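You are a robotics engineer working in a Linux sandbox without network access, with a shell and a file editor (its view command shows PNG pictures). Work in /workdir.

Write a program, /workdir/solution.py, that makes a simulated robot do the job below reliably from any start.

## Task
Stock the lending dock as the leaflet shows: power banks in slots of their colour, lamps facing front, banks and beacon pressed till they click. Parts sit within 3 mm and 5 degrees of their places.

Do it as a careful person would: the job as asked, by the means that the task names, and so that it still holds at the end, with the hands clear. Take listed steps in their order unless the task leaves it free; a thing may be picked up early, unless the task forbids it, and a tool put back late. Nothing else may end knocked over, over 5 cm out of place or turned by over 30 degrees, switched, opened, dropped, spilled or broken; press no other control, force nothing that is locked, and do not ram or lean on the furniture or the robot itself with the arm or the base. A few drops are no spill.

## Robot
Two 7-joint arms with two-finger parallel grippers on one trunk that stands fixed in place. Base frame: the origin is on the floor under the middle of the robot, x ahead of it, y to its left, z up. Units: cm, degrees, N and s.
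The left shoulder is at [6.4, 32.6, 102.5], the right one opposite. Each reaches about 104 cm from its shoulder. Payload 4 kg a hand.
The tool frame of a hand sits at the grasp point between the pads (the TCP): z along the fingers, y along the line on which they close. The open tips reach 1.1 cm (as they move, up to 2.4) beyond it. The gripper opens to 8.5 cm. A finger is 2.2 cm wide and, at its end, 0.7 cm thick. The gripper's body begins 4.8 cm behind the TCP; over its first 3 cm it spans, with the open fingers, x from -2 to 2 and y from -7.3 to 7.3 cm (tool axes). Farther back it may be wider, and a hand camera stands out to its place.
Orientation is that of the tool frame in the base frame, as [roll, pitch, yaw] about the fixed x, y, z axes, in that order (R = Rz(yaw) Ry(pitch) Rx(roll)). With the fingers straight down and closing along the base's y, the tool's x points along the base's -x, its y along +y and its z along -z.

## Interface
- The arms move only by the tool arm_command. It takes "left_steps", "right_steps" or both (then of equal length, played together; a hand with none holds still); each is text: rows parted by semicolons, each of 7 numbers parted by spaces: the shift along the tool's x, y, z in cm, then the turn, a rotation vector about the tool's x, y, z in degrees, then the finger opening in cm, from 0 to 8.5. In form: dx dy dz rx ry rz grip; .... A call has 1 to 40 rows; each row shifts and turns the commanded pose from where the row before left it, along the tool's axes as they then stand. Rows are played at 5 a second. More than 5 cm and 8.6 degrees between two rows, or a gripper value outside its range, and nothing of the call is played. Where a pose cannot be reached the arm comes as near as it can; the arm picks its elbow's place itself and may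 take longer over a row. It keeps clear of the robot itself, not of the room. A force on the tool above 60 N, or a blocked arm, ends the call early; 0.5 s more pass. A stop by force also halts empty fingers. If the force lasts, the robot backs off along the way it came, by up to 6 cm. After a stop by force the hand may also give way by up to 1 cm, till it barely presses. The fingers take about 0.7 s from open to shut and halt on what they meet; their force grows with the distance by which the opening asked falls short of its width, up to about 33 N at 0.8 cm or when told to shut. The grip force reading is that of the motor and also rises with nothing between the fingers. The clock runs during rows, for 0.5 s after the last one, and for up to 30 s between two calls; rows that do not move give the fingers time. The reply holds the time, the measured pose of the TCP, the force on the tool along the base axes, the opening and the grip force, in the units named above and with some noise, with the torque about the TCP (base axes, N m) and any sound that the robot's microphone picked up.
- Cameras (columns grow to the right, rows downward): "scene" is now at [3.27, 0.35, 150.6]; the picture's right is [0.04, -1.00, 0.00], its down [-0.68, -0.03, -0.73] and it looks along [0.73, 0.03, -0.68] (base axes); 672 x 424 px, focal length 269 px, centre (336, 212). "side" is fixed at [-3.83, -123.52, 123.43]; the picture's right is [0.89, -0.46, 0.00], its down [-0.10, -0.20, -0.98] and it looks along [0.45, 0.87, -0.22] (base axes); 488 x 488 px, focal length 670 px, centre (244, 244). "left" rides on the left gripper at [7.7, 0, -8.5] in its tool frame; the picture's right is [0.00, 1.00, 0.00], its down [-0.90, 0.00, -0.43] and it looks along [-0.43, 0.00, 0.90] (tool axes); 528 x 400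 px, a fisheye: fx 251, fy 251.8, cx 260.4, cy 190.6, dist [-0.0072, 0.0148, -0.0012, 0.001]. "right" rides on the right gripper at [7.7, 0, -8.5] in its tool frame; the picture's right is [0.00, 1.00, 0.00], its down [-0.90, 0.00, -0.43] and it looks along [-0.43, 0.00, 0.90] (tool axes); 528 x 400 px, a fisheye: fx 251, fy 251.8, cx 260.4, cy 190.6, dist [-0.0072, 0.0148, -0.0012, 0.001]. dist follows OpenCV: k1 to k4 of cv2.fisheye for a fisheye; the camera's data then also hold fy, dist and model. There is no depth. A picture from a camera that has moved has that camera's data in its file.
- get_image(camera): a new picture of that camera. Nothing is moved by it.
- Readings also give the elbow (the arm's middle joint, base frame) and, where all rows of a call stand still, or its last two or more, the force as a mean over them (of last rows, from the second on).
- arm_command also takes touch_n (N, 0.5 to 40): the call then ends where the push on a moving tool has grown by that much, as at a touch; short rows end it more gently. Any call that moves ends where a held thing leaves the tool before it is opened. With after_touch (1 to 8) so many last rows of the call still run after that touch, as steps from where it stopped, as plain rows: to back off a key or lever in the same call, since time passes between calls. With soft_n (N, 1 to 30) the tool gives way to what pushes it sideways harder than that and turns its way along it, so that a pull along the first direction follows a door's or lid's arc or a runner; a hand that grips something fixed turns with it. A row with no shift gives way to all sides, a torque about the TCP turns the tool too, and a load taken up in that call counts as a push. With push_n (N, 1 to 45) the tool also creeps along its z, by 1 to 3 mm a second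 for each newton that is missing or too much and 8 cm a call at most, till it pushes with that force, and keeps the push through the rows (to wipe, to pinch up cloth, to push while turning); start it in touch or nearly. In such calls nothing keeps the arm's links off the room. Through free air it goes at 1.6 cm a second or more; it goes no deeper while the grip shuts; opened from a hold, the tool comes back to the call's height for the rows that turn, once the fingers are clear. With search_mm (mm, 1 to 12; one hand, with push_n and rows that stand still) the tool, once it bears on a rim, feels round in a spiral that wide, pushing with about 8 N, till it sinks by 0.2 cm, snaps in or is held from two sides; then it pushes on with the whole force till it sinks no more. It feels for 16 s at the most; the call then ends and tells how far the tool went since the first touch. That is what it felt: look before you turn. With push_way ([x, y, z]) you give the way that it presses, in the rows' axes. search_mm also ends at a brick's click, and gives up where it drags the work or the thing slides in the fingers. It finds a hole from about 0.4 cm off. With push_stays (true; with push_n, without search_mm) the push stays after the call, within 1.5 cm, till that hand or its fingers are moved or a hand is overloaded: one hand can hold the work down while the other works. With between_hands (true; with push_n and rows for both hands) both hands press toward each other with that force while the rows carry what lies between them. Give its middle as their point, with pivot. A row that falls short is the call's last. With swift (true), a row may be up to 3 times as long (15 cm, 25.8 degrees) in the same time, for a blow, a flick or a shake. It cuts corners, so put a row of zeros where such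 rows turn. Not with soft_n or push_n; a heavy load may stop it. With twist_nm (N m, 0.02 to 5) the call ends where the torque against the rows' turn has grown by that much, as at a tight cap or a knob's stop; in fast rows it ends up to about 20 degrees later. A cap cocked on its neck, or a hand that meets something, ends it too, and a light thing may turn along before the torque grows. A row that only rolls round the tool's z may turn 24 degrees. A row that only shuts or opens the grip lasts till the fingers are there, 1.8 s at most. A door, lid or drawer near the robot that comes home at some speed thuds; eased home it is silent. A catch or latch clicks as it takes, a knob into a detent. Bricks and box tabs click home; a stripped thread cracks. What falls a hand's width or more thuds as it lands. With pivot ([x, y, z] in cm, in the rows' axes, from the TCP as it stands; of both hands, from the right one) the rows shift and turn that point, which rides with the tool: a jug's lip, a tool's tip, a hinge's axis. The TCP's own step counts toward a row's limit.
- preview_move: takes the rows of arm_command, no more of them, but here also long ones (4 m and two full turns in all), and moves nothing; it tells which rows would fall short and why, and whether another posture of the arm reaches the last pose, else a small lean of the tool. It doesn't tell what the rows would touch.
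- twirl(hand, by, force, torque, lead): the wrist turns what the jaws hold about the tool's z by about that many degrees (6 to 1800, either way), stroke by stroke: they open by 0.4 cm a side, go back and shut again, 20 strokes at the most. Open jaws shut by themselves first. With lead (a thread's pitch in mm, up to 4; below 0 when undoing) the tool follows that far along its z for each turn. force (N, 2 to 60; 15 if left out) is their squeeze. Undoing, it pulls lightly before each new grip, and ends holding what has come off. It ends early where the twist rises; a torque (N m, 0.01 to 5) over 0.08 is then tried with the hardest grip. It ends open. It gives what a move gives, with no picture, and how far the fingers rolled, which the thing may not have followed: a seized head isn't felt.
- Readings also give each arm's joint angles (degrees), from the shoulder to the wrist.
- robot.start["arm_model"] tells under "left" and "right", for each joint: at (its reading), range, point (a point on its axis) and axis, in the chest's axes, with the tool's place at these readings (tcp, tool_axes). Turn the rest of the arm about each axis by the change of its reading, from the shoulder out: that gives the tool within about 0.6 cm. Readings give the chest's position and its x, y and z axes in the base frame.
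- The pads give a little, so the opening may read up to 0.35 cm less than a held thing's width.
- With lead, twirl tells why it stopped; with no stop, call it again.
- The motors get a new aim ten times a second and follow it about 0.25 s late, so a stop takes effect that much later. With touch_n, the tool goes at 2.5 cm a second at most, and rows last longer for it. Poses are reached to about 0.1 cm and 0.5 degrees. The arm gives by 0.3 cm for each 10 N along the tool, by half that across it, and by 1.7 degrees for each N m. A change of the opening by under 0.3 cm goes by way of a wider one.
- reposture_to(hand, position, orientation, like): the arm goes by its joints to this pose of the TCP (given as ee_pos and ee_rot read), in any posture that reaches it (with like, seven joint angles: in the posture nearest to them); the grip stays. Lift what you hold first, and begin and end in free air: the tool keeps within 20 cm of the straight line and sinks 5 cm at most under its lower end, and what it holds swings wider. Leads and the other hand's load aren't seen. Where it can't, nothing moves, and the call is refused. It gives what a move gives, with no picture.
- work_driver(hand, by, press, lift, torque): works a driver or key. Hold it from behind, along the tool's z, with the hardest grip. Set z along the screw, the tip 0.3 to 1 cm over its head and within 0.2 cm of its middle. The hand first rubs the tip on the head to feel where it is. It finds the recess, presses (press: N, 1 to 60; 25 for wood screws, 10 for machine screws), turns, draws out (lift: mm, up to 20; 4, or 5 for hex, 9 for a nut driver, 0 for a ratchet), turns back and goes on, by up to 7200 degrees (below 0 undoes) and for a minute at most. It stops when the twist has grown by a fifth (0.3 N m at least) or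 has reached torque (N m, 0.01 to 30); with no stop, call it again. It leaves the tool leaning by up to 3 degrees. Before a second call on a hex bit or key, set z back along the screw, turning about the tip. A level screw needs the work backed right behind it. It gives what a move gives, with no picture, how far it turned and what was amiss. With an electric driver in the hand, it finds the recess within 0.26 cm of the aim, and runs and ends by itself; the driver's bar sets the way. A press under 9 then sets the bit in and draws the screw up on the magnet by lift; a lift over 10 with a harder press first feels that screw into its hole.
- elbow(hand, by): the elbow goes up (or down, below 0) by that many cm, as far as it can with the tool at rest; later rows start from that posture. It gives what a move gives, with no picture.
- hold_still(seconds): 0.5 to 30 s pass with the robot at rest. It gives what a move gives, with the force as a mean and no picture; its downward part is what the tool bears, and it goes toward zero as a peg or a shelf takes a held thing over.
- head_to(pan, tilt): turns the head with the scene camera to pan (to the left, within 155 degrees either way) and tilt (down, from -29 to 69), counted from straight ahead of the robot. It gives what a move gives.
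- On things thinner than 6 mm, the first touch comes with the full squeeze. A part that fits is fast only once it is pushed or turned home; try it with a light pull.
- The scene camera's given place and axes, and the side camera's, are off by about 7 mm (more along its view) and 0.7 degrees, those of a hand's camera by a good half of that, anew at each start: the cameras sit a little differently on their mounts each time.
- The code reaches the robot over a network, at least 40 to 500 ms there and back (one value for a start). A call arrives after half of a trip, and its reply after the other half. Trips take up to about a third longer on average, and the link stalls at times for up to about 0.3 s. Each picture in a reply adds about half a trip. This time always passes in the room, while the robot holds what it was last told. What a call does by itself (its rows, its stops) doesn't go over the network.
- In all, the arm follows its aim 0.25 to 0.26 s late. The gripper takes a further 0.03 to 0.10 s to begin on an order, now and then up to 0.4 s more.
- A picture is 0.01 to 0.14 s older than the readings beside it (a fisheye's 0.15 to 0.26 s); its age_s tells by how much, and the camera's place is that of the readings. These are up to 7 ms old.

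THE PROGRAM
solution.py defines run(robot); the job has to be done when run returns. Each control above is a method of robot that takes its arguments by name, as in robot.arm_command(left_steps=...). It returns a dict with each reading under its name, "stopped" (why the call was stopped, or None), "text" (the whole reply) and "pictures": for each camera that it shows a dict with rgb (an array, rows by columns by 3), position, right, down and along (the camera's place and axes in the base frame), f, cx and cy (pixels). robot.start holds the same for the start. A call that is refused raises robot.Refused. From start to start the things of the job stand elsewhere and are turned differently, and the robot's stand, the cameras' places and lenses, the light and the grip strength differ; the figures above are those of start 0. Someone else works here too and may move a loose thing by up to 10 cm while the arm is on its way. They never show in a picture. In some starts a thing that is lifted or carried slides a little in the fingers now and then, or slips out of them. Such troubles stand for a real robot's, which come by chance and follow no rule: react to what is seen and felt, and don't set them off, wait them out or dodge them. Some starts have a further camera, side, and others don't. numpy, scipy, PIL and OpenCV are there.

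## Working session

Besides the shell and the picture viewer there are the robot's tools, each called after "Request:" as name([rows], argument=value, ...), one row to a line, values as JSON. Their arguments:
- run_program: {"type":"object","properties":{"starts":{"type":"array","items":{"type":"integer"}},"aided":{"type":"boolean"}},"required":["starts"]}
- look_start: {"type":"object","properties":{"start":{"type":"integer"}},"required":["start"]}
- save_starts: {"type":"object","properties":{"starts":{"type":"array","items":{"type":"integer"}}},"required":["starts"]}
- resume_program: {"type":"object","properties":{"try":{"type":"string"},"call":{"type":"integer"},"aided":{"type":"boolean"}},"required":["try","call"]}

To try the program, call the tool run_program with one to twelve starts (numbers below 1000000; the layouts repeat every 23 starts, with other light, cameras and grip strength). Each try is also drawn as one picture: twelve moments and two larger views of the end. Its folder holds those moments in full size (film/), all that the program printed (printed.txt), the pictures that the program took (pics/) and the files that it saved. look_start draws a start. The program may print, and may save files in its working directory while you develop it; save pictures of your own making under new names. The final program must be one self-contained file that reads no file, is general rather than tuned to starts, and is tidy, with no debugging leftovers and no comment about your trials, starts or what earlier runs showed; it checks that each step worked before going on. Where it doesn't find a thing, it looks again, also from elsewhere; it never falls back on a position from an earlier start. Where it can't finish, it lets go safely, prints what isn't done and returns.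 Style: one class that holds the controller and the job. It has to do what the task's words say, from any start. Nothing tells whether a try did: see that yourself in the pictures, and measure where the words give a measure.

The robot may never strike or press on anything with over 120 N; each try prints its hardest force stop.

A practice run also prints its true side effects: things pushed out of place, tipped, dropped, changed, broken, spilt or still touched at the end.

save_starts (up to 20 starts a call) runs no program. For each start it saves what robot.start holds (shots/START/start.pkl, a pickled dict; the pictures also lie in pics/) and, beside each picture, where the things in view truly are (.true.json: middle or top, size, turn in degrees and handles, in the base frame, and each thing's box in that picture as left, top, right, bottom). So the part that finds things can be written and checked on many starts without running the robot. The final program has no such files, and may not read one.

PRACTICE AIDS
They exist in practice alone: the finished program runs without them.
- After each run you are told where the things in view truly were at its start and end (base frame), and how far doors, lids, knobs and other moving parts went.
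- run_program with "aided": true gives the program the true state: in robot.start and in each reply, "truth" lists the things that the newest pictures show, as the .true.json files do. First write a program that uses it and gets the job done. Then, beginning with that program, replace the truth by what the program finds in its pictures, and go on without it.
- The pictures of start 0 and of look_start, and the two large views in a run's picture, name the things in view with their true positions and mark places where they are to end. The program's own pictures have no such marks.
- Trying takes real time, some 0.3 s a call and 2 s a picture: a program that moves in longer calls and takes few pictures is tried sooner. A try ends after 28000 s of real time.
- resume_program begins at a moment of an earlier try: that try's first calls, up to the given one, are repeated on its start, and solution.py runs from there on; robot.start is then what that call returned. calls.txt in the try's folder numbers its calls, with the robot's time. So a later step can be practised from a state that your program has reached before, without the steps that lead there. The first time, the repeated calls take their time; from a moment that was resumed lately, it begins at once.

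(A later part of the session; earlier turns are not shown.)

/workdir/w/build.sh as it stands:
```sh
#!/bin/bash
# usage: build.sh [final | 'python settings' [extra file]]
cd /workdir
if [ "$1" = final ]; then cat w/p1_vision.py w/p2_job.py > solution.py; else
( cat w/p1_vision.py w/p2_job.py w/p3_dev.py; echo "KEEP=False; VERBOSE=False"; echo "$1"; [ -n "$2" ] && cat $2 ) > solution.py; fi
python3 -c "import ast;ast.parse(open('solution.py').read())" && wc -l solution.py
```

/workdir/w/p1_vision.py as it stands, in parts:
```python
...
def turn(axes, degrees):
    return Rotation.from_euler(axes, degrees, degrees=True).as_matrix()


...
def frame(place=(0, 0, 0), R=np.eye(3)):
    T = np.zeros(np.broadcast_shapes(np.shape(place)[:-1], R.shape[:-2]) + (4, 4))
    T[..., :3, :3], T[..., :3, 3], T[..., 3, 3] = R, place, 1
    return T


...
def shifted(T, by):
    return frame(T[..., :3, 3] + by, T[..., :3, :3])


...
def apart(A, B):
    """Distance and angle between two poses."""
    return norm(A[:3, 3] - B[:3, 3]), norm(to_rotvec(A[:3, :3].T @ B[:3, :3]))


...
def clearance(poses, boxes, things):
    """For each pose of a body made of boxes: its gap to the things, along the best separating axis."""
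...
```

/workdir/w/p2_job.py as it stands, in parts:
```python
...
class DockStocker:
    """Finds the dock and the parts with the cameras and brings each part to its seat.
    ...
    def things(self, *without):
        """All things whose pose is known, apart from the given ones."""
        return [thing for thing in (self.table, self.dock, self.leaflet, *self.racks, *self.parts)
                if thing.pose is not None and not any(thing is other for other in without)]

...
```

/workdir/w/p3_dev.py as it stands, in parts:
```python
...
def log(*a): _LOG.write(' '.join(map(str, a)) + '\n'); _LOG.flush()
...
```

Request:
run_program(starts=[305,320,301,317,308,313,300,316,311,319])

```text
start 305: the program ran to its end; ended at 621 s after 295 calls; force stops 0; side effects: none; picture: runs/033_start305/film.png
truly, at the start (base frame, cm): dock sign middle [67.9, 21.1, 80.3], turned -64.0 degrees; red power bank middle [63.6, -34.1, 80.2], turned -68.0 degrees; teal power bank middle [62.6, 18.5, 80.2], turned -64.0 degrees; yellow power bank middle [52.4, 13.5, 80.2], turned 116.0 degrees; yellow power bank middle [68.8, -32.0, 80.2], turned -68.0 degrees; red power bank middle [57.5, 16.0, 80.2], turned -64.0 degrees; teal power bank middle [58.3, -36.2, 80.2], turned 112.0 degrees; ready beacon middle [52.8, -38.4, 78.5], turned -68.0 degrees; returns rack middle [60.9, -35.2, 75.6], turned -68.0 degrees; lending dock middle [70.5, -10.0, 77.5], turned -90.0 degrees
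truly, at the end (base frame, cm): dock sign middle [76.5, -8.1, 84.2], turned -90.0 degrees; red power bank middle [70.7, -10.0, 80.8], turned -90.0 degrees; teal power bank middle [65.3, -10.0, 80.8], turned -90.0 degrees; yellow power bank middle [70.7, -2.0, 80.8], turned -90.0 degrees; yellow power bank middle [65.3, -18.0, 80.8], turned -90.0 degrees; red power bank middle [65.3, -2.0, 80.8], turned -90.0 degrees; teal power bank middle [70.7, -18.0, 80.8], turned -90.0 degrees; ready beacon middle [76.3, -19.5, 82.3], turned -90.0 degrees; returns rack middle [60.9, -35.2, 75.6], turned -68.0 degrees; returns rack middle [60.0, 17.2, 75.6], turned -64.0 degrees
teal: it is not in the fingers
The dock is stocked.

start 320: the program ran to its end; ended at 503 s after 249 calls; force stops 0; side effects: none; picture: runs/033_start320/film.png
truly, at the start (base frame, cm): dock sign middle [71.5, 20.2, 80.3], turned -63.0 degrees; red power bank middle [71.5, -35.7, 80.2], turned -60.0 degrees; teal power bank middle [66.3, 17.5, 80.2], turned -63.0 degrees; yellow power bank middle [56.1, 12.3, 80.2], turned 117.0 degrees; yellow power bank middle [76.3, -32.9, 80.2], turned -60.0 degrees; red power bank middle [61.2, 14.9, 80.2], turned -63.0 degrees; teal power bank middle [66.6, -38.6, 80.2], turned 120.0 degrees; ready beacon middle [61.4, -41.6, 78.5], turned -60.0 degrees; returns rack middle [63.7, 16.1, 75.6], turned -63.0 degrees; returns rack middle [69.0, -37.2, 75.6], turned -60.0 degrees; lending dock middle [70.5, -10.0, 77.5], turned -90.0 degrees
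truly, at the end (base frame, cm): dock sign middle [76.7, -8.0, 84.2], turned -90.0 degrees; red power bank middle [70.7, -10.0, 80.8], turned -90.0 degrees; teal power bank middle [65.3, -10.0, 80.8], turned -90.0 degrees; yellow power bank middle [70.7, -2.0, 80.8], turned -90.0 degrees; yellow power bank middle [65.3, -18.0, 80.8], turned -90.0 degrees; red power bank middle [65.3, -2.0, 80.8], turned -90.0 degrees; teal power bank middle [70.7, -18.0, 80.8], turned -90.0 degrees; ready beacon middle [76.3, -19.5, 82.3], turned -90.0 degrees; returns rack middle [69.0, -37.2, 75.6], turned -60.0 degrees; returns rack middle [63.7, 16.2, 75.6], turned -63.0 degrees
The dock is stocked.

start 301: the program ran to its end; ended at 477 s after 235 calls; force stops 0; side effects: none; picture: runs/033_start301/film.png
truly, at the start (base frame, cm): dock sign middle [77.1, 35.6, 80.3], turned -66.0 degrees; red power bank middle [65.2, -20.3, 80.2], turned -86.0 degrees; teal power bank middle [71.7, 33.2, 80.2], turned -66.0 degrees; yellow power bank middle [61.3, 28.6, 80.2], turned 114.0 degrees; yellow power bank middle [70.8, -19.9, 80.2], turned -86.0 degrees; red power bank middle [66.5, 30.9, 80.2], turned -66.0 degrees; teal power bank middle [59.5, -20.6, 80.2], turned 94.0 degrees; ready beacon middle [53.5, -21.0, 78.5], turned -86.0 degrees; returns rack middle [69.0, 32.0, 75.6], turned -66.0 degrees; returns rack middle [62.3, -20.4, 75.6], turned -86.0 degrees; lending dock middle [70.5, 5.0, 77.5], turned -90.0 degrees
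truly, at the end (base frame, cm): dock sign middle [76.5, 7.0, 84.2], turned -90.0 degrees; red power bank middle [70.7, 5.0, 80.8], turned -90.0 degrees; teal power bank middle [65.3, 5.0, 80.8], turned -91.0 degrees; yellow power bank middle [70.7, 13.0, 80.8], turned -90.0 degrees; yellow power bank middle [65.3, -3.0, 80.8], turned -90.0 degrees; red power bank middle [65.3, 13.0, 80.8], turned -90.0 degrees; teal power bank middle [70.7, -3.0, 80.8], turned -90.0 degrees; ready beacon middle [76.3, -4.5, 82.3], turned -91.0 degrees; returns rack middle [69.1, 32.0, 75.6], turned -66.0 degrees; returns rack middle [62.3, -20.4, 75.6], turned -86.0 degrees
The dock is stocked.

start 317: the program ran to its end; ended at 534 s after 249 calls; force stops 0; side effects: none; picture: runs/033_start317/film.png
truly, at the start (base frame, cm): dock sign middle [74.9, 35.2, 80.3], turned -76.0 degrees; red power bank middle [66.2, -10.6, 80.2], turned -94.0 degrees; teal power bank middle [69.2, 33.8, 80.2], turned -76.0 degrees; yellow power bank middle [58.1, 31.0, 80.2], turned 104.0 degrees; yellow power bank middle [71.8, -11.0, 80.2], turned -94.0 degrees; red power bank middle [63.7, 32.4, 80.2], turned -76.0 degrees; teal power bank middle [60.6, -10.1, 80.2], turned 86.0 degrees; ready beacon middle [54.6, -9.7, 78.5], turned -94.0 degrees; returns rack middle [63.4, -10.4, 75.6], turned -94.0 degrees; lending dock middle [70.5, 10.0, 77.5], turned -90.0 degrees
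truly, at the end (base frame, cm): dock sign middle [76.5, 12.0, 84.2], turned -90.0 degrees; red power bank middle [70.7, 10.0, 80.8], turned -90.0 degrees; teal power bank middle [65.3, 10.0, 80.8], turned -90.0 degrees; yellow power bank middle [70.7, 18.0, 80.8], turned -90.0 degrees; yellow power bank middle [65.3, 2.0, 80.8], turned -90.0 degrees; red power bank middle [65.3, 18.0, 80.8], turned -90.0 degrees; teal power bank middle [70.7, 2.0, 80.8], turned -90.0 degrees; ready beacon middle [76.3, 0.5, 82.3], turned -91.0 degrees; returns rack middle [66.4, 33.1, 75.6], turned -76.0 degrees
The dock is stocked.

start 308: the program ran to its end; ended at 510 s after 255 calls; force stops 0; side effects: none; picture: runs/033_start308/film.png
truly, at the start (base frame, cm): dock sign middle [72.2, 11.0, 80.3], turned -107.0 degrees; red power bank middle [63.1, -34.0, 80.2], turned -103.0 degrees; teal power bank middle [66.6, 12.7, 80.2], turned -107.0 degrees; yellow power bank middle [55.7, 16.0, 80.2], turned 73.0 degrees; yellow power bank middle [68.6, -35.2, 80.2], turned -103.0 degrees; red power bank middle [61.1, 14.3, 80.2], turned -107.0 degrees; teal power bank middle [57.6, -32.7, 80.2], turned 77.0 degrees; ready beacon middle [51.8, -31.3, 78.5], turned -103.0 degrees; returns rack middle [60.3, -33.3, 75.6], turned -103.0 degrees; lending dock middle [60.5, -10.0, 77.5], turned -90.0 degrees; returns rack middle [63.8, 13.5, 75.6], turned -107.0 degrees
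truly, at the end (base frame, cm): dock sign middle [66.3, -8.0, 84.2], turned -90.0 degrees; red power bank middle [60.7, -10.0, 80.8], turned -91.0 degrees; teal power bank middle [55.3, -10.0, 80.8], turned -90.0 degrees; yellow power bank middle [60.7, -2.0, 80.8], turned -90.0 degrees; yellow power bank middle [55.3, -18.0, 80.8], turned -90.0 degrees; red power bank middle [55.3, -2.0, 80.8], turned -90.0 degrees; teal power bank middle [60.7, -18.0, 80.8], turned -90.0 degrees; ready beacon middle [66.3, -19.5, 82.3], turned -90.0 degrees; returns rack middle [60.3, -33.3, 75.6], turned -103.0 degrees
The dock is stocked.

start 313: the program ran to its end; ended at 590 s after 289 calls; force stops 0; side effects: none; picture: runs/033_start313/film.png
truly, at the start (base frame, cm): dock sign middle [73.4, 18.3, 80.3], turned -121.0 degrees; red power bank middle [74.0, -34.0, 80.2], turned -121.0 degrees; teal power bank middle [68.4, 21.3, 80.2], turned -121.0 degrees; yellow power bank middle [58.6, 27.2, 80.2], turned 59.0 degrees; yellow power bank middle [78.8, -36.9, 80.2], turned -121.0 degrees; red power bank middle [63.5, 24.3, 80.2], turned -121.0 degrees; teal power bank middle [69.2, -31.1, 80.2], turned 59.0 degrees; ready beacon middle [64.0, -28.0, 78.5], turned -121.0 degrees; lending dock middle [65.5, -5.0, 77.5], turned -90.0 degrees; returns rack middle [71.6, -32.6, 75.6], turned -121.0 degrees; returns rack middle [65.9, 22.8, 75.6], turned -121.0 degrees
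truly, at the end (base frame, cm): dock sign middle [71.5, -3.0, 84.2], turned -90.0 degrees; red power bank middle [65.7, -5.0, 80.8], turned -90.0 degrees; teal power bank middle [60.3, -5.0, 80.8], turned -90.0 degrees; yellow power bank middle [65.7, 3.0, 80.8], turned -90.0 degrees; yellow power bank middle [60.3, -13.0, 80.8], turned -90.0 degrees; red power bank middle [60.3, 3.0, 80.8], turned -90.0 degrees; teal power bank middle [65.7, -13.0, 80.8], turned -90.0 degrees; ready beacon middle [71.3, -14.5, 82.3], turned -91.0 degrees; returns rack middle [71.6, -32.5, 75.6], turned -121.0 degrees; returns rack middle [65.9, 22.8, 75.6], turned -121.0 degrees
The dock is stocked.

start 300: the program ran to its end; ended at 481 s after 257 calls; force stops 0; side effects: none; picture: runs/033_start300/film.png
truly, at the start (base frame, cm): dock sign middle [64.6, 16.1, 80.3], turned -108.0 degrees; red power bank middle [57.7, -36.4, 80.2], turned -96.0 degrees; teal power bank middle [59.0, 17.9, 80.2], turned -108.0 degrees; yellow power bank middle [48.1, 21.4, 80.2], turned 72.0 degrees; yellow power bank middle [63.3, -37.0, 80.2], turned -96.0 degrees; red power bank middle [53.5, 19.7, 80.2], turned -108.0 degrees; teal power bank middle [52.0, -35.8, 80.2], turned 84.0 degrees; ready beacon middle [46.1, -35.2, 78.5], turned -96.0 degrees; returns rack middle [54.8, -36.1, 75.6], turned -96.0 degrees; returns rack middle [56.2, 18.8, 75.6], turned -108.0 degrees; lending dock middle [60.5, -10.0, 77.5], turned -90.0 degrees
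truly, at the end (base frame, cm): dock sign middle [66.3, -8.1, 84.2], turned -90.0 degrees; red power bank middle [60.7, -10.0, 80.8], turned -90.0 degrees; teal power bank middle [55.3, -10.0, 80.8], turned -90.0 degrees; yellow power bank middle [60.7, -2.0, 80.8], turned -90.0 degrees; yellow power bank middle [55.3, -18.0, 80.8], turned -90.0 degrees; red power bank middle [55.3, -2.0, 80.8], turned -90.0 degrees; teal power bank middle [60.7, -18.0, 80.8], turned -90.0 degrees; ready beacon middle [66.3, -19.5, 82.3], turned -91.0 degrees; returns rack middle [54.8, -36.1, 75.6], turned -96.0 degrees; returns rack middle [56.2, 18.8, 75.6], turned -108.0 degrees
The dock is stocked.

start 316: the program ran to its end; ended at 480 s after 236 calls; force stops 0; side effects: none; picture: runs/033_start316/film.png
truly, at the start (base frame, cm): dock sign middle [60.0, 34.2, 80.3], turned -88.0 degrees; red power bank middle [71.2, -16.7, 80.2], turned -96.0 degrees; teal power bank middle [54.1, 34.0, 80.2], turned -88.0 degrees; yellow power bank middle [42.7, 33.6, 80.2], turned 92.0 degrees; yellow power bank middle [76.8, -17.3, 80.2], turned -96.0 degrees; red power bank middle [48.4, 33.8, 80.2], turned -88.0 degrees; teal power bank middle [65.6, -16.1, 80.2], turned 84.0 degrees; ready beacon middle [59.6, -15.5, 78.5], turned -96.0 degrees; returns rack middle [51.2, 33.9, 75.6], turned -88.0 degrees; lending dock middle [60.5, 10.0, 77.5], turned -90.0 degrees; returns rack middle [68.4, -16.4, 75.6], turned -96.0 degrees
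truly, at the end (base frame, cm): dock sign middle [66.5, 11.9, 84.2], turned -90.0 degrees; red power bank middle [60.7, 10.0, 80.8], turned -90.0 degrees; teal power bank middle [55.3, 10.0, 80.8], turned -90.0 degrees; yellow power bank middle [60.7, 18.0, 80.8], turned -90.0 degrees; yellow power bank middle [55.3, 2.0, 80.8], turned -90.0 degrees; red power bank middle [55.3, 18.0, 80.8], turned -90.0 degrees; teal power bank middle [60.7, 2.0, 80.8], turned -90.0 degrees; ready beacon middle [66.3, 0.5, 82.3], turned -90.0 degrees; returns rack middle [51.2, 33.9, 75.6], turned -88.0 degrees
The dock is stocked.

start 311: the program ran to its end; ended at 518 s after 243 calls; force stops 0; side effects: none; picture: runs/033_start311/film.png
truly, at the start (base frame, cm): dock sign middle [61.6, 22.4, 80.3], turned -98.0 degrees; red power bank middle [61.6, -27.9, 80.2], turned -55.0 degrees; teal power bank middle [55.8, 23.2, 80.2], turned -98.0 degrees; yellow power bank middle [44.5, 24.7, 80.2], turned 82.0 degrees; yellow power bank middle [66.2, -24.7, 80.2], turned -55.0 degrees; red power bank middle [50.2, 23.9, 80.2], turned -98.0 degrees; teal power bank middle [56.9, -31.1, 80.2], turned 125.0 degrees; ready beacon middle [51.9, -34.5, 78.5], turned -55.0 degrees; returns rack middle [52.9, 23.6, 75.6], turned -98.0 degrees; returns rack middle [59.2, -29.5, 75.6], turned -55.0 degrees; lending dock middle [60.5, 0.0, 77.5], turned -90.0 degrees
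truly, at the end (base frame, cm): dock sign middle [66.5, 2.0, 84.2], turned -90.0 degrees; red power bank middle [60.7, 0.0, 80.8], turned -90.0 degrees; teal power bank middle [55.3, 0.0, 80.8], turned -90.0 degrees; yellow power bank middle [60.7, 8.0, 80.8], turned -90.0 degrees; yellow power bank middle [55.3, -8.0, 80.8], turned -90.0 degrees; red power bank middle [55.3, 8.0, 80.8], turned -90.0 degrees; teal power bank middle [60.7, -8.0, 80.8], turned -90.0 degrees; ready beacon middle [66.3, -9.5, 82.3], turned -91.0 degrees; returns rack middle [59.2, -29.5, 75.6], turned -56.0 degrees; returns rack middle [52.9, 23.6, 75.6], turned -98.0 degrees
The dock is stocked.

start 319: the program ran to its end; ended at 481 s after 270 calls; force stops 0; side effects: none; picture: runs/033_start319/film.png
truly, at the start (base frame, cm): dock sign middle [69.3, 18.1, 80.3], turned -65.0 degrees; red power bank middle [62.2, -30.8, 80.2], turned -93.0 degrees; teal power bank middle [64.0, 15.6, 80.2], turned -65.0 degrees; yellow power bank middle [53.7, 10.7, 80.2], turned 115.0 degrees; yellow power bank middle [67.8, -31.1, 80.2], turned -93.0 degrees; red power bank middle [58.8, 13.2, 80.2], turned -65.0 degrees; teal power bank middle [56.5, -30.6, 80.2], turned 87.0 degrees; ready beacon middle [50.5, -30.3, 78.5], turned -93.0 degrees; returns rack middle [61.4, 14.4, 75.6], turned -65.0 degrees; lending dock middle [55.5, -10.0, 77.5], turned -90.0 degrees
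truly, at the end (base frame, cm): dock sign middle [61.5, -8.0, 84.2], turned -90.0 degrees; red power bank middle [55.7, -10.0, 80.8], turned -90.0 degrees; teal power bank middle [50.3, -10.0, 80.8], turned -90.0 degrees; yellow power bank middle [55.7, -2.0, 80.8], turned -90.0 degrees; yellow power bank middle [50.3, -18.0, 80.8], turned -90.0 degrees; red power bank middle [50.3, -2.0, 80.8], turned -90.0 degrees; teal power bank middle [55.7, -18.0, 80.8], turned -90.0 degrees; ready beacon middle [61.3, -19.5, 82.3], turned -90.0 degrees; returns rack middle [59.3, -30.7, 75.6], turned -93.0 degrees; lending dock middle [55.5, -10.0, 77.5], turned -90.0 degrees; returns rack middle [61.4, 14.4, 75.6], turned -65.0 degrees
The dock is stocked.
```

```bash
cd /workdir; python3 w/brief.py 033_ | cut -c1-200 | head -90
```

```text
== 033_start300
[17]  196.1 unwind(0.0s) right [-14.6, 9.6, -0.4, 97.1, 0.0, 73.4, -75.9]
[34]  401.1 unwind(0.0s) left [-30.6, 10.5, -19.9, 96.7, 3.9, 73.3, 99.9]
[38]  ! 248 461.6 left ['the left tool went since the first touch: [-0.36, 0.04, -0.05]'] [66.2, -5.49, 87.81] [7.0, 0.0, 6.9] 0.62
[39]  471.9 unwind(0.0s) right [-13.6, 9.7, 0.9, 97.0, -0.2, 73.5, -75.3]
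[39] PRINT The dock is stocked.
[39] END 480.8 cpu 88.683367056
== 033_start301
[11]  90.1 search(12.2s) teal [71.76 33.22 80.2 0.01 0.01 23.31] [25. 4. -2. -2.] [-0.79/0.17 0.51/0.78]
[25]  ! 148 307.3 left ['the left tool went since the first touch: [-0.11, 0.02, -5.39]', 'heard: snap', 'stopped in row 2 (left hand): it sank and bears again, or is held from two sides; the com
[33]  382.9 measure_hold(0.4s) 2 views slid 0.36 share 0.89 G [-0.63 -0.03 2.31] [ 2. 2. -2. -2.]
[33]  ! 195 395.5 right ['the right tool went since the first touch: [0.32, -0.07, -1.35]', 'heard: snap', 'stopped in row 2 (right hand): it sank and bears again, or is held from two sides; the 
[34]  402.8 unwind(0.0s) left [-31.7, 10.5, -21.0, 96.9, 4.1, 73.1, 99.8]
[39]  465.0 unwind(0.0s) right [-13.0, 9.4, 1.3, 97.3, 0.0, 73.2, -75.8]
[39]  476.7 unwind(0.0s) left [-33.0, 10.9, -22.4, 96.5, 4.1, 73.4, 99.8]
[39] PRINT The dock is stocked.
[39] END 476.7 cpu 98.787933972
== 033_start305
[12]  ! 58 149.7 right ['stopped in row 5 (right hand): the held thing left the tool; the commanded pose is now the'] [58.21, -36.1, 88.29] [0.8, 0.3, -0.5] 0.0
[12] PRINT teal: it is not in the fingers
[21]  ! 118 273.8 right ['the right tool went since the first touch: [-0.1, -0.06, -0.08]', 'heard: snap', 'stopped in row 2 (right hand): it sank and bears again, or is held from two sides; the 
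[24]  311.8 measure_hold(0.2s) 1 views slid 0.63 share 0.82 G [0.13 0.03 4.65] [44. 16. -4. -2.]
[27]  341.7 unwind(0.0s) right [-14.9, 9.5, -0.9, 97.2, 0.1, 73.2, -76.1]
[29]  ! 174 389.0 right ['the right tool went since the first touch: [-0.08, -0.08, -0.11]', 'heard: snap', 'stopped in row 2 (right hand): it sank and bears again, or is held from two sides; the
[32]  421.2 measure_hold(0.9s) 1 views slid 0.60 share 0.79 G [0.07 0.06 4.62] [55. 14. -5. -2.]
[35]  454.8 unwind(0.0s) right [-14.4, 9.6, -0.3, 97.0, 0.1, 73.4, -76.2]
[43]  547.5 unwind(0.0s) left [-33.4, 10.8, -22.9, 96.6, 4.3, 73.4, 99.7]
[48]  609.2 unwind(0.0s) right [-14.2, 9.5, 0.0, 97.2, 0.1, 73.2, -75.6]
[48]  621.4 unwind(0.0s) left [-33.1, 11.0, -22.7, 96.3, 4.2, 73.7, 99.3]
[48] PRINT The dock is stocked.
[48] END 621.4 cpu 108.91500516
== 033_start308
[11]  93.0 unwind(0.0s) right [-15.9, 9.6, -1.9, 97.1, 0.3, 73.2, -76.1]
[11]  93.0 search(12.4s) yellow [ 68.59 -35.38 80.16 -0. -0. -12.3 ] [23. 5. -2. -2.] [-0.71/0.17 0.48/0.79]
[16]  ! 89 197.4 right ['the right tool went since the first touch: [0.0, 0.02, -0.08]', 'heard: snap', 'stopped in row 2 (right hand): it sank and bears again, or is held from two sides; the com
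[34]  427.1 unwind(0.0s) left [-31.1, 10.7, -20.2, 96.5, 3.7, 73.5, 100.1]
[38]  ! 247 486.9 right ['the right tool went since the first touch: [-0.37, -0.34, -0.04]'] [66.22, -10.97, 87.65] [3.6, 3.4, 6.5] 0.62
[39]  504.7 unwind(0.0s) left [-33.5, 10.9, -23.3, 96.6, 4.5, 73.3, 99.5]
[39] PRINT The dock is stocked.
[39] END 509.4 cpu 104.220315675
== 033_start311
[11]  99.2 search(11.7s) yellow [ 44.49 24.71 80.14 -0.03 0.01 172.15] [15. 9. -2. -2.] [-0.64/0.17 0.86/0.76]
[11]  99.2 search(11.5s) teal [ 56.9 -31.16 80.16 0.26 -0.75 -145.13] [14. 5. -2. -2.] [-0.72/0.13 0.54/0.77]
[11]  99.2 search(11.4s) beacon [ 51.96 -34.6 78.36 -0. 0. 34.67] [ 2. 2. -2. -2.] [-0.98/0.0 0.81/0.79]
[11]  99.2 search(12.0s) yellow [ 44.49 24.71 80.14 -0.03 0.01 172.15] [15. 9. -2. -2.] [-0.64/0.17 0.86/0.76]
[11]  99.2 search(10.8s) beacon [ 51.96 -34.59 78.37 -0. 0. 34.67] [ 2. 2. -2. -2.] [-0.98/0.0 0.8/0.8]
[12]  134.8 confirm(0.0s) teal True 0.57 [15. 5. -2. -2.]
[22]  ! 130 296.6 right ['the right tool went since the first touch: [-0.06, -0.08, -5.37]', 'heard: snap', 'stopped in row 2 (right hand): it sank and bears again, or is held from two sides; the
[23]  308.1 unwind(0.0s) right [-16.2, 9.6, -2.3, 97.2, 0.5, 73.2, -76.0]
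[24]  312.4 confirm(0.0s) teal True 0.55 [20. 7. -2. -2.]
[25]  330.6 measure_hold(0.7s) 1 views slid 0.11 share 0.63 G [ 0.08 -0.07 3.99] [22. 3. -2. -3.]
[33]  ! 204 433.3 right ['the right tool went since the first touch: [-0.03, -0.07, -0.07]', 'heard: snap', 'stopped in row 2 (right hand): it sank and bears again, or is held from two sides; the
[34]  444.3 unwind(0.0s) left [-32.1, 10.9, -21.5, 96.3, 4.0, 73.7, 99.7]
[39]  510.1 unwind(0.0s) right [-15.4, 9.6, -1.3, 97.1, 0.2, 73.3, -76.1]
[39] PRINT The dock is stocked.
[39] END 518.2 cpu 138.262861809
== 033_start313
[11]  93.5 search(11.5s) yellow [ 78.88 -37. 80.24 0. -0. -28.43] [28. 4. -2. -2.] [-0.68/0.13 0.39/0.71]
[19]  249.2 measure_hold(0.8s) 1 views slid 2.31 share 0.66 G [-0.12 0.02 6.3 ] [37. 15. -0. -2.]
[21]  259.2 measure_hold(1.5s) 2 views slid 0.02 share 0.57 G [-0.13 0.02 6.3 ] [60. 20. 4. -2.]
[21]  ! 125 281.9 left ['the left tool went since the first touch: [0.64, -0.17, 0.03]'] [66.1, 2.69, 92.51] [1.1, 2.1, 6.4] 6.02
[21]  283.4 insert(0.0s) False click False off [ 0.3 -0.48 6.58] F [0.1, -0.3, -1.0]
[24]  295.9 measure_hold(0.4s) 2 views slid 0.53 share 0.84 G [ 0.23 -0.02 6.14] [82. 26. 1. -2.]
[25]  315.6 unwind(0.0s) right [-13.5, 9.6, 1.1, 97.0, -0.4, 73.6, -75.3]
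[33]  434.2 measure_hold(0.8s) 1 views slid 2.02 share 0.76 G [-0.04 0.03 6.04] [13. 4. -2. -2.]
[36]  464.6 unwind(0.0s) right [-13.5, 9.4, 1.4, 97.3, -0.6, 73.2, -75.0]
[41]  516.6 unwind(0.0s) left [-32.1, 10.9, -21.7, 96.4, 4.5, 73.6, 99.4]
[46]  581.4 unwind(0.0s) left [-34.3, 11.0, -24.2, 96.3, 4.6, 73.6, 99.4]
[46] PRINT The dock is stocked.
[46] END 589.8 cpu 106.63640854
== 033_start316
[11]  92.2 search(11.0s) yellow [ 42.77 33.61 80.13 0.03 -0.01 -178.79] [16. 8. -2. -2.] [-0.67/0.16 0.83/0.74]
[11]  92.2 search(12.0s) yellow [ 76.85 -17.48 80.11 -0.01 0. -5.25] [23. 4. -2. -2.] [-0.7/0.14 0.39/0.65]
[11]  92.2 search(11.7s) yellow [ 42.77 33.61 80.14 0.03 -0.01 -178.8 ] [16. 8. -2. -2.] [-0.67/0.16 0.85/0.74]
[23]  286.6 unwind(0.0s) right [-14.6, 9.8, -0.6, 96.9, 0.2, 73.6, -75.8]
[25]  ! 150 317.8 left ['the left tool went since the first touch: [-0.06, 0.04, -0.07]', 'heard: snap', 'stopped in row 2 (left hand): it sank and bears again, or is held from two sides; the com
[34]  414.3 unwind(0.0s) left [-32.4, 10.8, -21.6, 96.7, 3.9, 73.3, 99.7]
[35]  428.6 confirm(0.1s) sign True 0.53 [ 2. 2. -2. -2.]
[38]  452.9 measure_hold(1.6s) 2 views slid 0.51 share 0.55 G [-0.11 -0.48 3.95] [ 2. 2. -2. -2.]
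[39]  472.5 unwind(0.0s) right [-15.0, 9.6, -0.6, 97.1, -0.2, 73.4, -75.3]
[39] PRINT The dock is stocked.
[39] END 480.2 cpu 119.524208218
== 033_start317
[28]  ! 180 396.9 left ['the left tool went since the first touch: [-0.08, -0.05, -0.08]', 'heard: snap', 'stopped in row 2 (left hand): it sank and bears again, or is held from two sides; the co
[34]  457.8 unwind(0.0s) right [-14.6, 9.7, -0.2, 97.0, -0.1, 73.4, -75.8]
[39]  521.6 unwind(0.0s) right [-15.4, 9.5, -1.5, 97.3, 0.4, 73.0, -76.2]
[39]  533.5 unwind(0.0s) left [-33.4, 10.8, -23.1, 96.7, 4.4, 73.3, 99.2]
[39] PRINT The dock is stocked.
[39] END 533.5 cpu 95.684328225
== 033_start319
```

View /workdir/runs/033_start305/film.png

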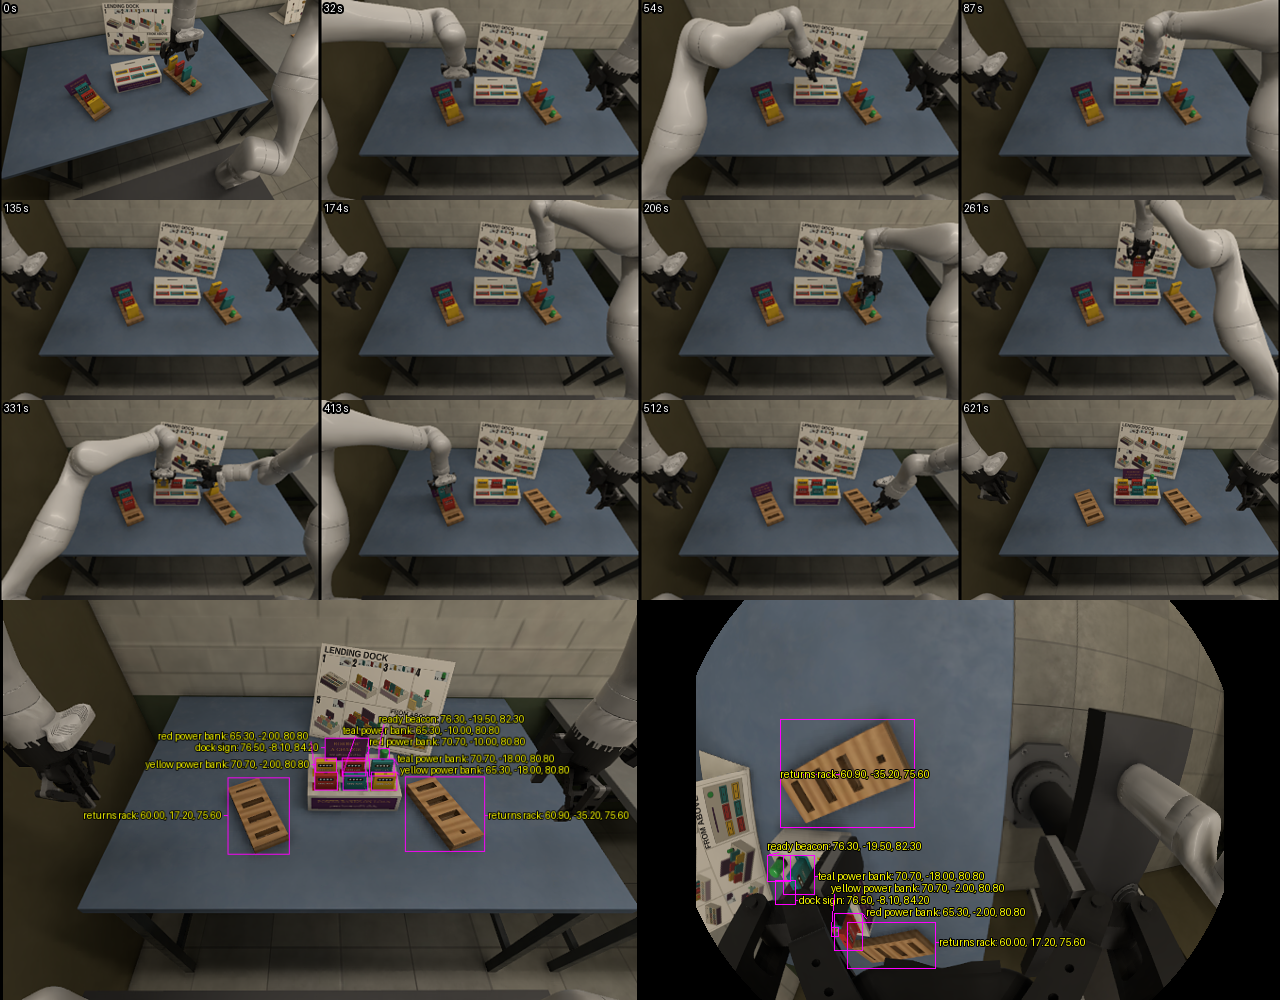

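```bash
cd /workdir; ls w; ls runs | sed 's/_start.*//' | uniq -c | tr '\n' ' '; grep -l "FOLLOW" runs/*/log.txt | head; grep -l "not where it was" runs/*/printed.txt | head
```

```text
a.png
aided.py
aided2.py
al.py
brief.py
build.sh
cal0.pkl
cal18.pkl
cal21.pkl
cam.py
cls.py
col.py
data.py
layouts.py
lg.sh
lib.py
mc0.txt
mc1.txt
mont.py
more_ep.py
o.png
o1.txt
o2.txt
ov.py
p1_v1.bak
p1_vision.025
p1_vision.py
p2_job.025
p2_job.py
p2_v1.bak
p3_dev.py
reach.py
rp.py
sc0.png
sc1.png
sc2.png
sc3.png
seg.sh
starts.txt
sub.py
sv.py
t1.py
t10.py
t11.py
t2.py
t3.py
t4.py
t5.py
t6.py
t7.py
t8.py
t9.py
x_beacon.py
x_beacon2.py
x_drop.py
x_flip.py
x_latch.py
x_lean.py
x_park.py
x_wall.py
x_yaw.py
      1 003       1 004       1 005       1 006       6 007      10 008       1 009       2 010       2 011       4 012       2 013       1 014      12 015      10 016       2 017       6 018      10 019       1 020       4 021       6 022       1 023       1 024      10 025      10 026       4 027       2 028       1 029       4 030       2 031       4 032      10 033 runs/021_start203/log.txt
runs/021_start204/log.txt
runs/021_start206/log.txt
runs/021_start208/log.txt
runs/018_start13/printed.txt
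```

```bash
cd /workdir; cat w/x_lean.py | head -30; for s in 203 204 206 208; do echo == $s; cat runs/021_start$s/printed.txt | head -5; grep -E "FOLLOW|SHIFT|DROPP" runs/021_start$s/log.txt | cut -c1-200 | head -4; done; cat runs/018_start13/printed.txt
```

```text
_carry = DockStocker.carry
def carry(self, hand, part):
    k = [p is part for p in self.parts].index(True)
    rnd = np.random.default_rng(int(abs(self.robot.start['left_ee_pos'][0]) * 100))
    if k == rnd.choice(PUSH) and not getattr(self, 'pushed', False):
        self.pushed = True; h = OTHER[hand]; self.fingers(h, .2)
        at = frame(self.dock.pose[:3, 3] + (-12.5, HANDS[h] * rnd.uniform(0, 2.5), 2.5), turn('y', -15) @ DOWN)
        self.travel(h, shifted(at, 14 * UP)); self.move(h, at, 2, touch_n=3)
        self.move(h, shifted(at, (3 + rnd.uniform(2, 6), 0, 0)), .4); log('DROPP PUSHED', k, self.now[h + '_wrist_force'])
        self.move(h, at, 1); self.move_up(h, 15); self.grip[h] = WIDE_OPEN; self.park(h)
    return _carry(self, hand, part)
DockStocker.carry = carry
def run(robot):
    spy = Spy(robot); job = spy.job = DockStocker(spy)
    try: job.run()
    except Exception: log(traceback.format_exc()); raise
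    sign = job.parts[7]; h = 'right' if sign.pose[1, 3] < 0 else 'left'
    def tell(what):
        job.look('scene')
        print(what, [(t['centre'], t['tilt'], t['yaw']) for t in spy.truth if 'sign' in t['name'] or 'lending' in t['name']])
    job.grip[h] = 3
    at = shifted(sign.pose @ frame(R=turn('x', -25 * HANDS[h]) @ turn('z', 90) @ DOWN), 5 * UP)
    job.travel(h, shifted(at, 6 * UP)); job.move(h, at, 2, touch_n=3); tell('start')
    for d in (1, -1, 1):
        job.move(h, shifted(at, (2.2 * d, 0, 0)), .3, touch_n=1.5)
        job.move(h, at, .5); tell(f'pushed {d}')
    job.move_up(h, 10); job.park(h)
== 203
teal: the right hand was stopped on its way
teal: the right hand was stopped on its way
The dock is stocked.
start [([68.7, 7.2, 84.2], 0, -89.0), ([62.7, 5.2, 77.5], 0, -89.0)]
pushed 1 [([68.9, 7.2, 84.2], 3, -89.0), ([62.7, 5.2, 77.5], 0, -89.0)]
DROPP PUSHED 4 [-18.7, -1.8, 0.2]
 560.3 follow_dock(8.1s) FOLLOW True 0.95 [62.75  5.2  77.51 -0.   -0.    0.7 ] true [([62.7, 5.2, 77.5], -89.0)]
== 204
The dock is stocked.
start [([63.7, -8.1, 84.2], 2, -89.0), ([57.9, -10.1, 77.5], 0, -89.0)]
pushed 1 [([64.1, -8.1, 84.2], 3, -89.0), ([57.9, -10.1, 77.5], 0, -89.0)]
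pushed -1 [([63.6, -8.1, 84.2], 3, -89.0), ([57.9, -10.1, 77.5], 0, -89.0)]
pushed 1 [([64.1, -8.1, 84.2], 3, -89.0), ([57.9, -10.1, 77.5], 0, -89.0)]
DROPP PUSHED 6 [-21.3, -0.8, 2.9]
 441.2 follow_dock(8.2s) FOLLOW True 0.93 [ 58.01 -10.17  77.5   -0.    -0.     0.92] true [([57.9, -10.1, 77.5], -89.0)]
== 206
The dock is stocked.
start [([62.9, 7.1, 84.2], 0, -90.0), ([56.9, 5.1, 77.5], 0, -90.0)]
pushed 1 [([63.1, 7.1, 84.2], 3, -90.0), ([56.9, 5.1, 77.5], 0, -90.0)]
pushed -1 [([62.6, 7.1, 84.2], 3, -90.0), ([56.9, 5.1, 77.5], 0, -90.0)]
pushed 1 [([63.1, 7.1, 84.2], 3, -90.0), ([56.9, 5.1, 77.5], 0, -90.0)]
DROPP PUSHED 4 [-22.7, -1.6, 3.0]
 379.8 follow_dock(5.3s) FOLLOW True 0.95 [56.9   5.07 77.61 -0.   -0.   -0.04] true [([56.9, 5.1, 77.5], -90.0)]
== 208
The dock is stocked.
start [([71.4, -8.3, 84.2], 0, -91.0), ([65.3, -10.2, 77.5], 0, -91.0)]
pushed 1 [([71.6, -8.3, 84.2], 3, -91.0), ([65.3, -10.2, 77.5], 0, -91.0)]
pushed -1 [([71.1, -8.3, 84.2], 3, -91.0), ([65.3, -10.2, 77.5], 0, -91.0)]
pushed 1 [([71.6, -8.3, 84.2], 3, -91.0), ([65.3, -10.2, 77.5], 0, -91.0)]
DROPP PUSHED 6 [-22.2, 0.8, 2.2]
 461.7 follow_dock(5.9s) FOLLOW True 0.91 [ 65.25 -10.19  77.52   0.     0.    -0.47] true [([65.3, -10.2, 77.5], -91.0)]
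teal: it is not where it was
teal: it is not in the fingers
red: it is not in the fingers
yellow: it is not in the fingers
yellow: it is not in the fingers
teal: it is not in the fingers
red: it is not in the fingers
beacon: it is not in the fingers
sign: it is not in the fingers
The dock is stocked.
```

```bash
cd /workdir; cat > w/x_moved.py <<'E'

_stock = DockStocker.stock
def stock(self, part):
    k = [p is part for p in self.parts].index(True)
    rnd = np.random.default_rng(int(abs(self.robot.start['left_ee_pos'][0]) * 100) + k)
    if k in MOVED and part.pose is not None:
        rack = min((r for r in self.racks if r.pose is not None), key=lambda r: apart(r.pose, part.pose)[0])
        group = [rack] + [p for p in self.parts if not p.seated and p.pose is not None and abs((inv(rack.pose) @ p.pose)[1, 3]) < 3]
        others = self.things(self.table, *group)
        for _ in range(100):
            by = rnd.uniform(1.5, 10) * turn('z', rnd.uniform(0, 360))[:, 0]
            if clearance(shifted(rack.pose, by)[None], rack.boxes, others)[0] > 1: break
        M = shifted(rack.pose, by) @ frame(R=turn('z', rnd.uniform(-12, 12))) @ inv(rack.pose)
        for t in group: t.pose = M @ t.pose
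        log('DROPP MOVED', k, part.name, by, [t.name for t in group])
    return _stock(self, part)
DockStocker.stock = stock
E
w/build.sh "KEEP=True; VERBOSE=False; MOVED=(0,2,3,5,6,7)" w/x_moved.py
```

```text
1425 solution.py
```

Request:
run_program(starts=[3,6,12,18], aided=true)

```text
start 3: the program ran to its end; ended at 886 s after 362 calls; force stops 0; side effects: none; picture: runs/034_start3/film.png
truly, at the start (base frame, cm): dock sign middle [71.2, 26.3, 80.3], turned -98.0 degrees; red power bank middle [59.5, -23.9, 80.2], turned -106.0 degrees; teal power bank middle [65.3, 27.1, 80.2], turned -98.0 degrees; yellow power bank middle [54.1, 28.6, 80.2], turned 82.0 degrees; yellow power bank middle [64.8, -25.5, 80.2], turned -106.0 degrees; red power bank middle [59.7, 27.8, 80.2], turned -98.0 degrees; teal power bank middle [54.0, -22.3, 80.2], turned 74.0 degrees; ready beacon middle [48.3, -20.6, 78.5], turned -106.0 degrees; returns rack middle [62.5, 27.5, 75.6], turned -98.0 degrees; returns rack middle [56.7, -23.1, 75.6], turned -106.0 degrees; lending dock middle [60.5, 0.0, 77.5], turned -90.0 degrees
truly, at the end (base frame, cm): dock sign middle [66.5, 2.0, 84.2], turned -90.0 degrees; red power bank middle [60.7, 0.0, 80.8], turned -90.0 degrees; teal power bank middle [55.3, 0.0, 80.8], turned -90.0 degrees; yellow power bank middle [60.7, 8.0, 80.8], turned -90.0 degrees; yellow power bank middle [55.3, -8.0, 80.8], turned -91.0 degrees; red power bank middle [55.3, 8.0, 80.8], turned -90.0 degrees; teal power bank middle [60.7, -8.0, 80.8], turned -90.0 degrees; ready beacon middle [66.3, -9.5, 82.3], turned -91.0 degrees; returns rack middle [56.7, -23.1, 75.6], turned -106.0 degrees; returns rack middle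 [62.5, 27.5, 75.6], turned -98.0 degrees
teal: it is not where it was
yellow: it is not where it was
yellow: it is not where it was
red: it is not where it was
beacon: it is not where it was
The dock is stocked.

start 6: the program ran to its end; ended at 784 s after 384 calls; force stops 0; side effects: none; picture: runs/034_start6/film.png
truly, at the start (base frame, cm): dock sign middle [67.9, 21.1, 80.3], turned -64.0 degrees; red power bank middle [63.6, -34.1, 80.2], turned -68.0 degrees; teal power bank middle [62.6, 18.5, 80.2], turned -64.0 degrees; yellow power bank middle [52.4, 13.5, 80.2], turned 116.0 degrees; yellow power bank middle [68.8, -32.0, 80.2], turned -68.0 degrees; red power bank middle [57.5, 16.0, 80.2], turned -64.0 degrees; teal power bank middle [58.3, -36.2, 80.2], turned 112.0 degrees; ready beacon middle [52.8, -38.4, 78.5], turned -68.0 degrees; returns rack middle [60.0, 17.2, 75.6], turned -64.0 degrees; returns rack middle [60.9, -35.2, 75.6], turned -68.0 degrees; lending dock middle [70.5, -10.0, 77.5], turned -90.0 degrees
truly, at the end (base frame, cm): dock sign middle [76.5, -8.0, 84.2], turned -90.0 degrees; red power bank middle [70.7, -10.0, 80.8], turned -90.0 degrees; teal power bank middle [65.3, -10.0, 80.8], turned -90.0 degrees; yellow power bank middle [70.7, -2.0, 80.8], turned -90.0 degrees; yellow power bank middle [65.3, -18.0, 80.8], turned -91.0 degrees; red power bank middle [65.3, -2.0, 80.8], turned -90.0 degrees; teal power bank middle [70.7, -18.0, 80.8], turned -90.0 degrees; ready beacon middle [76.3, -19.5, 82.3], turned -91.0 degrees; returns rack middle [60.9, -35.2, 75.6], turned -68.0 degrees; returns rack middle [60.1, 17.3, 75.6], turned -64.0 degrees
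teal: it is not where it was
yellow: it is not where it was
yellow: it is not where it was
red: it is not where it was
beacon: it is not where it was
sign: it is not where it was
sign: it is not to be seen in its seat
The dock is stocked.

start 12: the program ran to its end; ended at 879 s after 404 calls; force stops 0; side effects: none; picture: runs/034_start12/film.png
truly, at the start (base frame, cm): dock sign middle [61.6, 22.4, 80.3], turned -98.0 degrees; red power bank middle [61.6, -27.9, 80.2], turned -55.0 degrees; teal power bank middle [55.8, 23.2, 80.2], turned -98.0 degrees; yellow power bank middle [44.5, 24.7, 80.2], turned 82.0 degrees; yellow power bank middle [66.2, -24.7, 80.2], turned -55.0 degrees; red power bank middle [50.1, 23.9, 80.2], turned -98.0 degrees; teal power bank middle [56.9, -31.1, 80.2], turned 125.0 degrees; ready beacon middle [51.9, -34.5, 78.5], turned -55.0 degrees; returns rack middle [52.9, 23.6, 75.6], turned -98.0 degrees; lending dock middle [60.5, 0.0, 77.5], turned -90.0 degrees; returns rack middle [59.2, -29.5, 75.6], turned -55.0 degrees
truly, at the end (base frame, cm): dock sign middle [66.5, 1.9, 84.2], turned -90.0 degrees; red power bank middle [60.7, 0.0, 80.8], turned -90.0 degrees; teal power bank middle [55.3, 0.0, 80.8], turned -90.0 degrees; yellow power bank middle [60.7, 8.0, 80.8], turned -90.0 degrees; yellow power bank middle [55.3, -8.0, 80.8], turned -90.0 degrees; red power bank middle [55.3, 8.0, 80.8], turned -90.0 degrees; teal power bank middle [60.7, -8.0, 80.8], turned -90.0 degrees; ready beacon middle [66.3, -9.5, 82.3], turned -91.0 degrees; returns rack middle [59.2, -29.5, 75.6], turned -55.0 degrees; returns rack middle [52.9, 23.6, 75.6], turned -98.0 degrees
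teal: it is not where it was
red: it is not where it was
yellow: it is not where it was
yellow: it is not where it was
red: it is not where it was
beacon: it is not where it was
sign: it is not where it was
The dock is stocked.

start 18: the program ran to its end; ended at 901 s after 397 calls; force stops 0; side effects: none; picture: runs/034_start18/film.png
truly, at the start (base frame, cm): dock sign middle [74.9, 35.2, 80.3], turned -76.0 degrees; red power bank middle [66.2, -10.6, 80.2], turned -94.0 degrees; teal power bank middle [69.2, 33.8, 80.2], turned -76.0 degrees; yellow power bank middle [58.1, 31.0, 80.2], turned 104.0 degrees; yellow power bank middle [71.8, -11.0, 80.2], turned -94.0 degrees; red power bank middle [63.7, 32.4, 80.2], turned -76.0 degrees; teal power bank middle [60.6, -10.2, 80.2], turned 86.0 degrees; ready beacon middle [54.6, -9.7, 78.5], turned -94.0 degrees; returns rack middle [66.4, 33.1, 75.6], turned -76.0 degrees; returns rack middle [63.4, -10.4, 75.6], turned -94.0 degrees; lending dock middle [70.5, 10.0, 77.5], turned -90.0 degrees
truly, at the end (base frame, cm): dock sign middle [76.5, 12.0, 84.2], turned -90.0 degrees; red power bank middle [70.7, 10.0, 80.8], turned -90.0 degrees; teal power bank middle [65.3, 10.0, 80.8], turned -90.0 degrees; yellow power bank middle [70.7, 18.0, 80.8], turned -90.0 degrees; yellow power bank middle [65.3, 2.0, 80.8], turned -90.0 degrees; red power bank middle [65.3, 18.0, 80.8], turned -90.0 degrees; teal power bank middle [70.7, 2.0, 80.8], turned -90.0 degrees; ready beacon middle [76.3, 0.5, 82.3], turned -91.0 degrees; returns rack middle [66.4, 33.1, 75.6], turned -76.0 degrees
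teal: it is not where it was
yellow: it is not where it was
yellow: it is not where it was
red: it is not where it was
beacon: it is not where it was
sign: it is not where it was
The dock is stocked.
```

```bash
cd /workdir; python3 w/brief.py 034_start6 | cut -c1-210 | tail -32; echo; python3 w/brief.py 034_start3 | cut -c1-210 | tail -14
```

```text
== 034_start6
[11]  87.4 search(12.0s) teal [ 58.3 -36.17 80.2 0.02 0.01 -157.53] [11. 5. -2. -2.] err [ 0. 0.03 -0. ] yaw 0.5 tilt 0.0/0 [-0.74/0.16 0.49/0.83]
[11] DROPP MOVED 0 teal [ 3.02 -4.39 0. ] ['rack', 'teal', 'red', 'yellow', 'beacon']
[12]  122.3 confirm(0.0s) teal False 0.03 [12. 5. -2. -2.] err [ 2.99 -4.26 -0. ] yaw -1.7 tilt 0.0/0
[12] PRINT teal: it is not where it was
[13]  127.8 search(0.4s) teal [ 59.51 -36.75 79.2 0. -0. 22.04] [ 2. 2. -2. -2.] err [ 1.21 -0.55 -1. ] yaw -180.0 tilt 0.0/0 [0.76/0.81]
[22] DROPP MOVED 2 yellow [3.8 4.55 0. ] ['rack', 'yellow', 'teal', 'red', 'sign']
[23]  244.5 confirm(0.0s) yellow False 0.09 [ 8. 6. -2. -2.] err [ 3.49 5.15 -0.05] yaw -4.2 tilt 0.0/0
[23] PRINT yellow: it is not where it was
[24]  251.1 search(1.0s) yellow [ 52.49 13.26 81.64 2.56 -66.49 24.08] [ 1. 0. -1. -0.] err [ 0.09 -0.24 1.44] yaw 174.5 tilt 66.0/0 [-0.83/0.17 0.97/0.92]
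[30] DROPP MOVED 3 yellow [-6.48 -0.38 0. ] ['rack', 'yellow', 'beacon']
[31]  347.4 confirm(0.1s) yellow False 0.08 [20. 8. -2. -2.] err [-6.06 -1.71 -0.03] yaw -9.3 tilt 0.0/0
[31] PRINT yellow: it is not where it was
[32]  352.5 search(0.4s) yellow [ 70.44 -32.57 78.82 0. -0. 21.15] [ 4. 2. -2. -2.] err [ 1.64 -0.57 -1.38] yaw -0.8 tilt 0.0/0 [0.76/0.86]
[41] DROPP MOVED 5 red [0.48 4.27 0. ] ['rack', 'red', 'sign']
[42]  462.3 confirm(0.0s) red False 0.01 [12. 4. -2. -2.] err [ 0.9 3.77 -0.01] yaw 9.6 tilt 0.0/0
[42] PRINT red: it is not where it was
[48]  ! 256 536.2 left ['the left tool went since the first touch: [-0.04, 0.06, -0.08]', 'heard: snap', 'stopped in row 2 (left hand): it sank and bears again, or is held from two sides; the com
[49] DROPP MOVED 6 beacon [ 4.37 -2.45 0. ] ['rack', 'beacon']
[50]  553.4 confirm(0.0s) beacon False 0.0 [ 2. 2. -2. -2.] err [ 4.01 -1.62 -0.03] yaw -14.0 tilt 0.0/0
[50] PRINT beacon: it is not where it was
[59]  630.9 unwind(0.0s) left [-31.4, 10.6, -20.3, 96.7, 3.6, 73.3, 100.3]
[59] DROPP MOVED 7 sign [-3.56 0.33 0. ] ['rack', 'sign']
[60]  647.6 confirm(0.1s) sign False 0.0 [ 2. 2. -2. -2.] err [-3.89 1.17 -0.14] yaw 6.4 tilt 0.0/0
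[60] PRINT sign: it is not where it was
[69]  736.8 confirm(0.1s) sign False 0.47 [ 2. 2. -2. -2.] err [0.06 0.1 0.04] yaw -0.0 tilt 0.0/0
[69] PRINT sign: it is not to be seen in its seat
[69]  749.3 unwind(0.0s) left [-31.2, 10.7, -20.1, 96.5, 3.5, 73.5, 100.1]
[69]  755.9 unwind(0.0s) right [-13.9, 9.5, 0.5, 97.2, -0.3, 73.2, -75.4]
[73] PRINT The dock is stocked.
[73] END 784.4 cpu 187.906109524

[43]  611.3 search(0.3s) red [59.91 28.24 80.09 0. 0. -6.12] [ 3. 2. -2. -2.] err [ 0.21 0.44 -0.11] yaw 1.9 tilt 0.0/0 [0.88/1.0]
[49] DROPP MOVED 6 beacon [ 6.2 -4.76 0. ] ['rack', 'beacon']
[50]  703.0 confirm(0.0s) beacon False 0.0 [ 2. 2. -2. -2.] err [ 6.01 -5.02 -0.1 ] yaw 0.3 tilt 0.0/0
[50] PRINT beacon: it is not where it was
[51]  708.4 search(0.4s) beacon [ 48.48 -20.77 77.73 0. 0. -15.69] [ 2. 2. -2. -2.] err [ 0.18 -0.17 -0.77] yaw 0.3 tilt 0.0/0 [0.65/1.0]
[54]  748.8 unwind(0.0s) right [-15.3, 9.7, -1.3, 97.0, 0.2, 73.5, -76.1]
[59]  810.2 unwind(0.0s) left [-30.6, 10.4, -19.8, 96.9, 3.9, 73.1, 100.2]
[59] DROPP MOVED 7 sign [-6.56 7.1 0. ] ['rack']
[60]  824.4 confirm(0.1s) sign True 0.59 [ 2. 2. -2. -2.] err [-0.02 0.11 -0.1 ] yaw -0.1 tilt 0.0/0
[63]  854.7 measure_hold(1.9s) 2 views slid 3.62 share 0.70 G [-0. 0.9 7.43] [ 2. 2. -2. -2.] err [-0.01 -0. -0.1 ] yaw 0.1 tilt 0.6/1
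[64]  867.7 confirm(0.1s) sign True 0.59 [ 2. 2. -2. -2.] err [-0.03 0.17 -0.06] yaw -0.3 tilt 0.0/0
[64]  877.6 unwind(0.0s) right [-14.6, 9.5, -0.4, 97.3, 0.1, 73.0, -75.6]
[64] PRINT The dock is stocked.
[64] END 886.1 cpu 161.136103756
```

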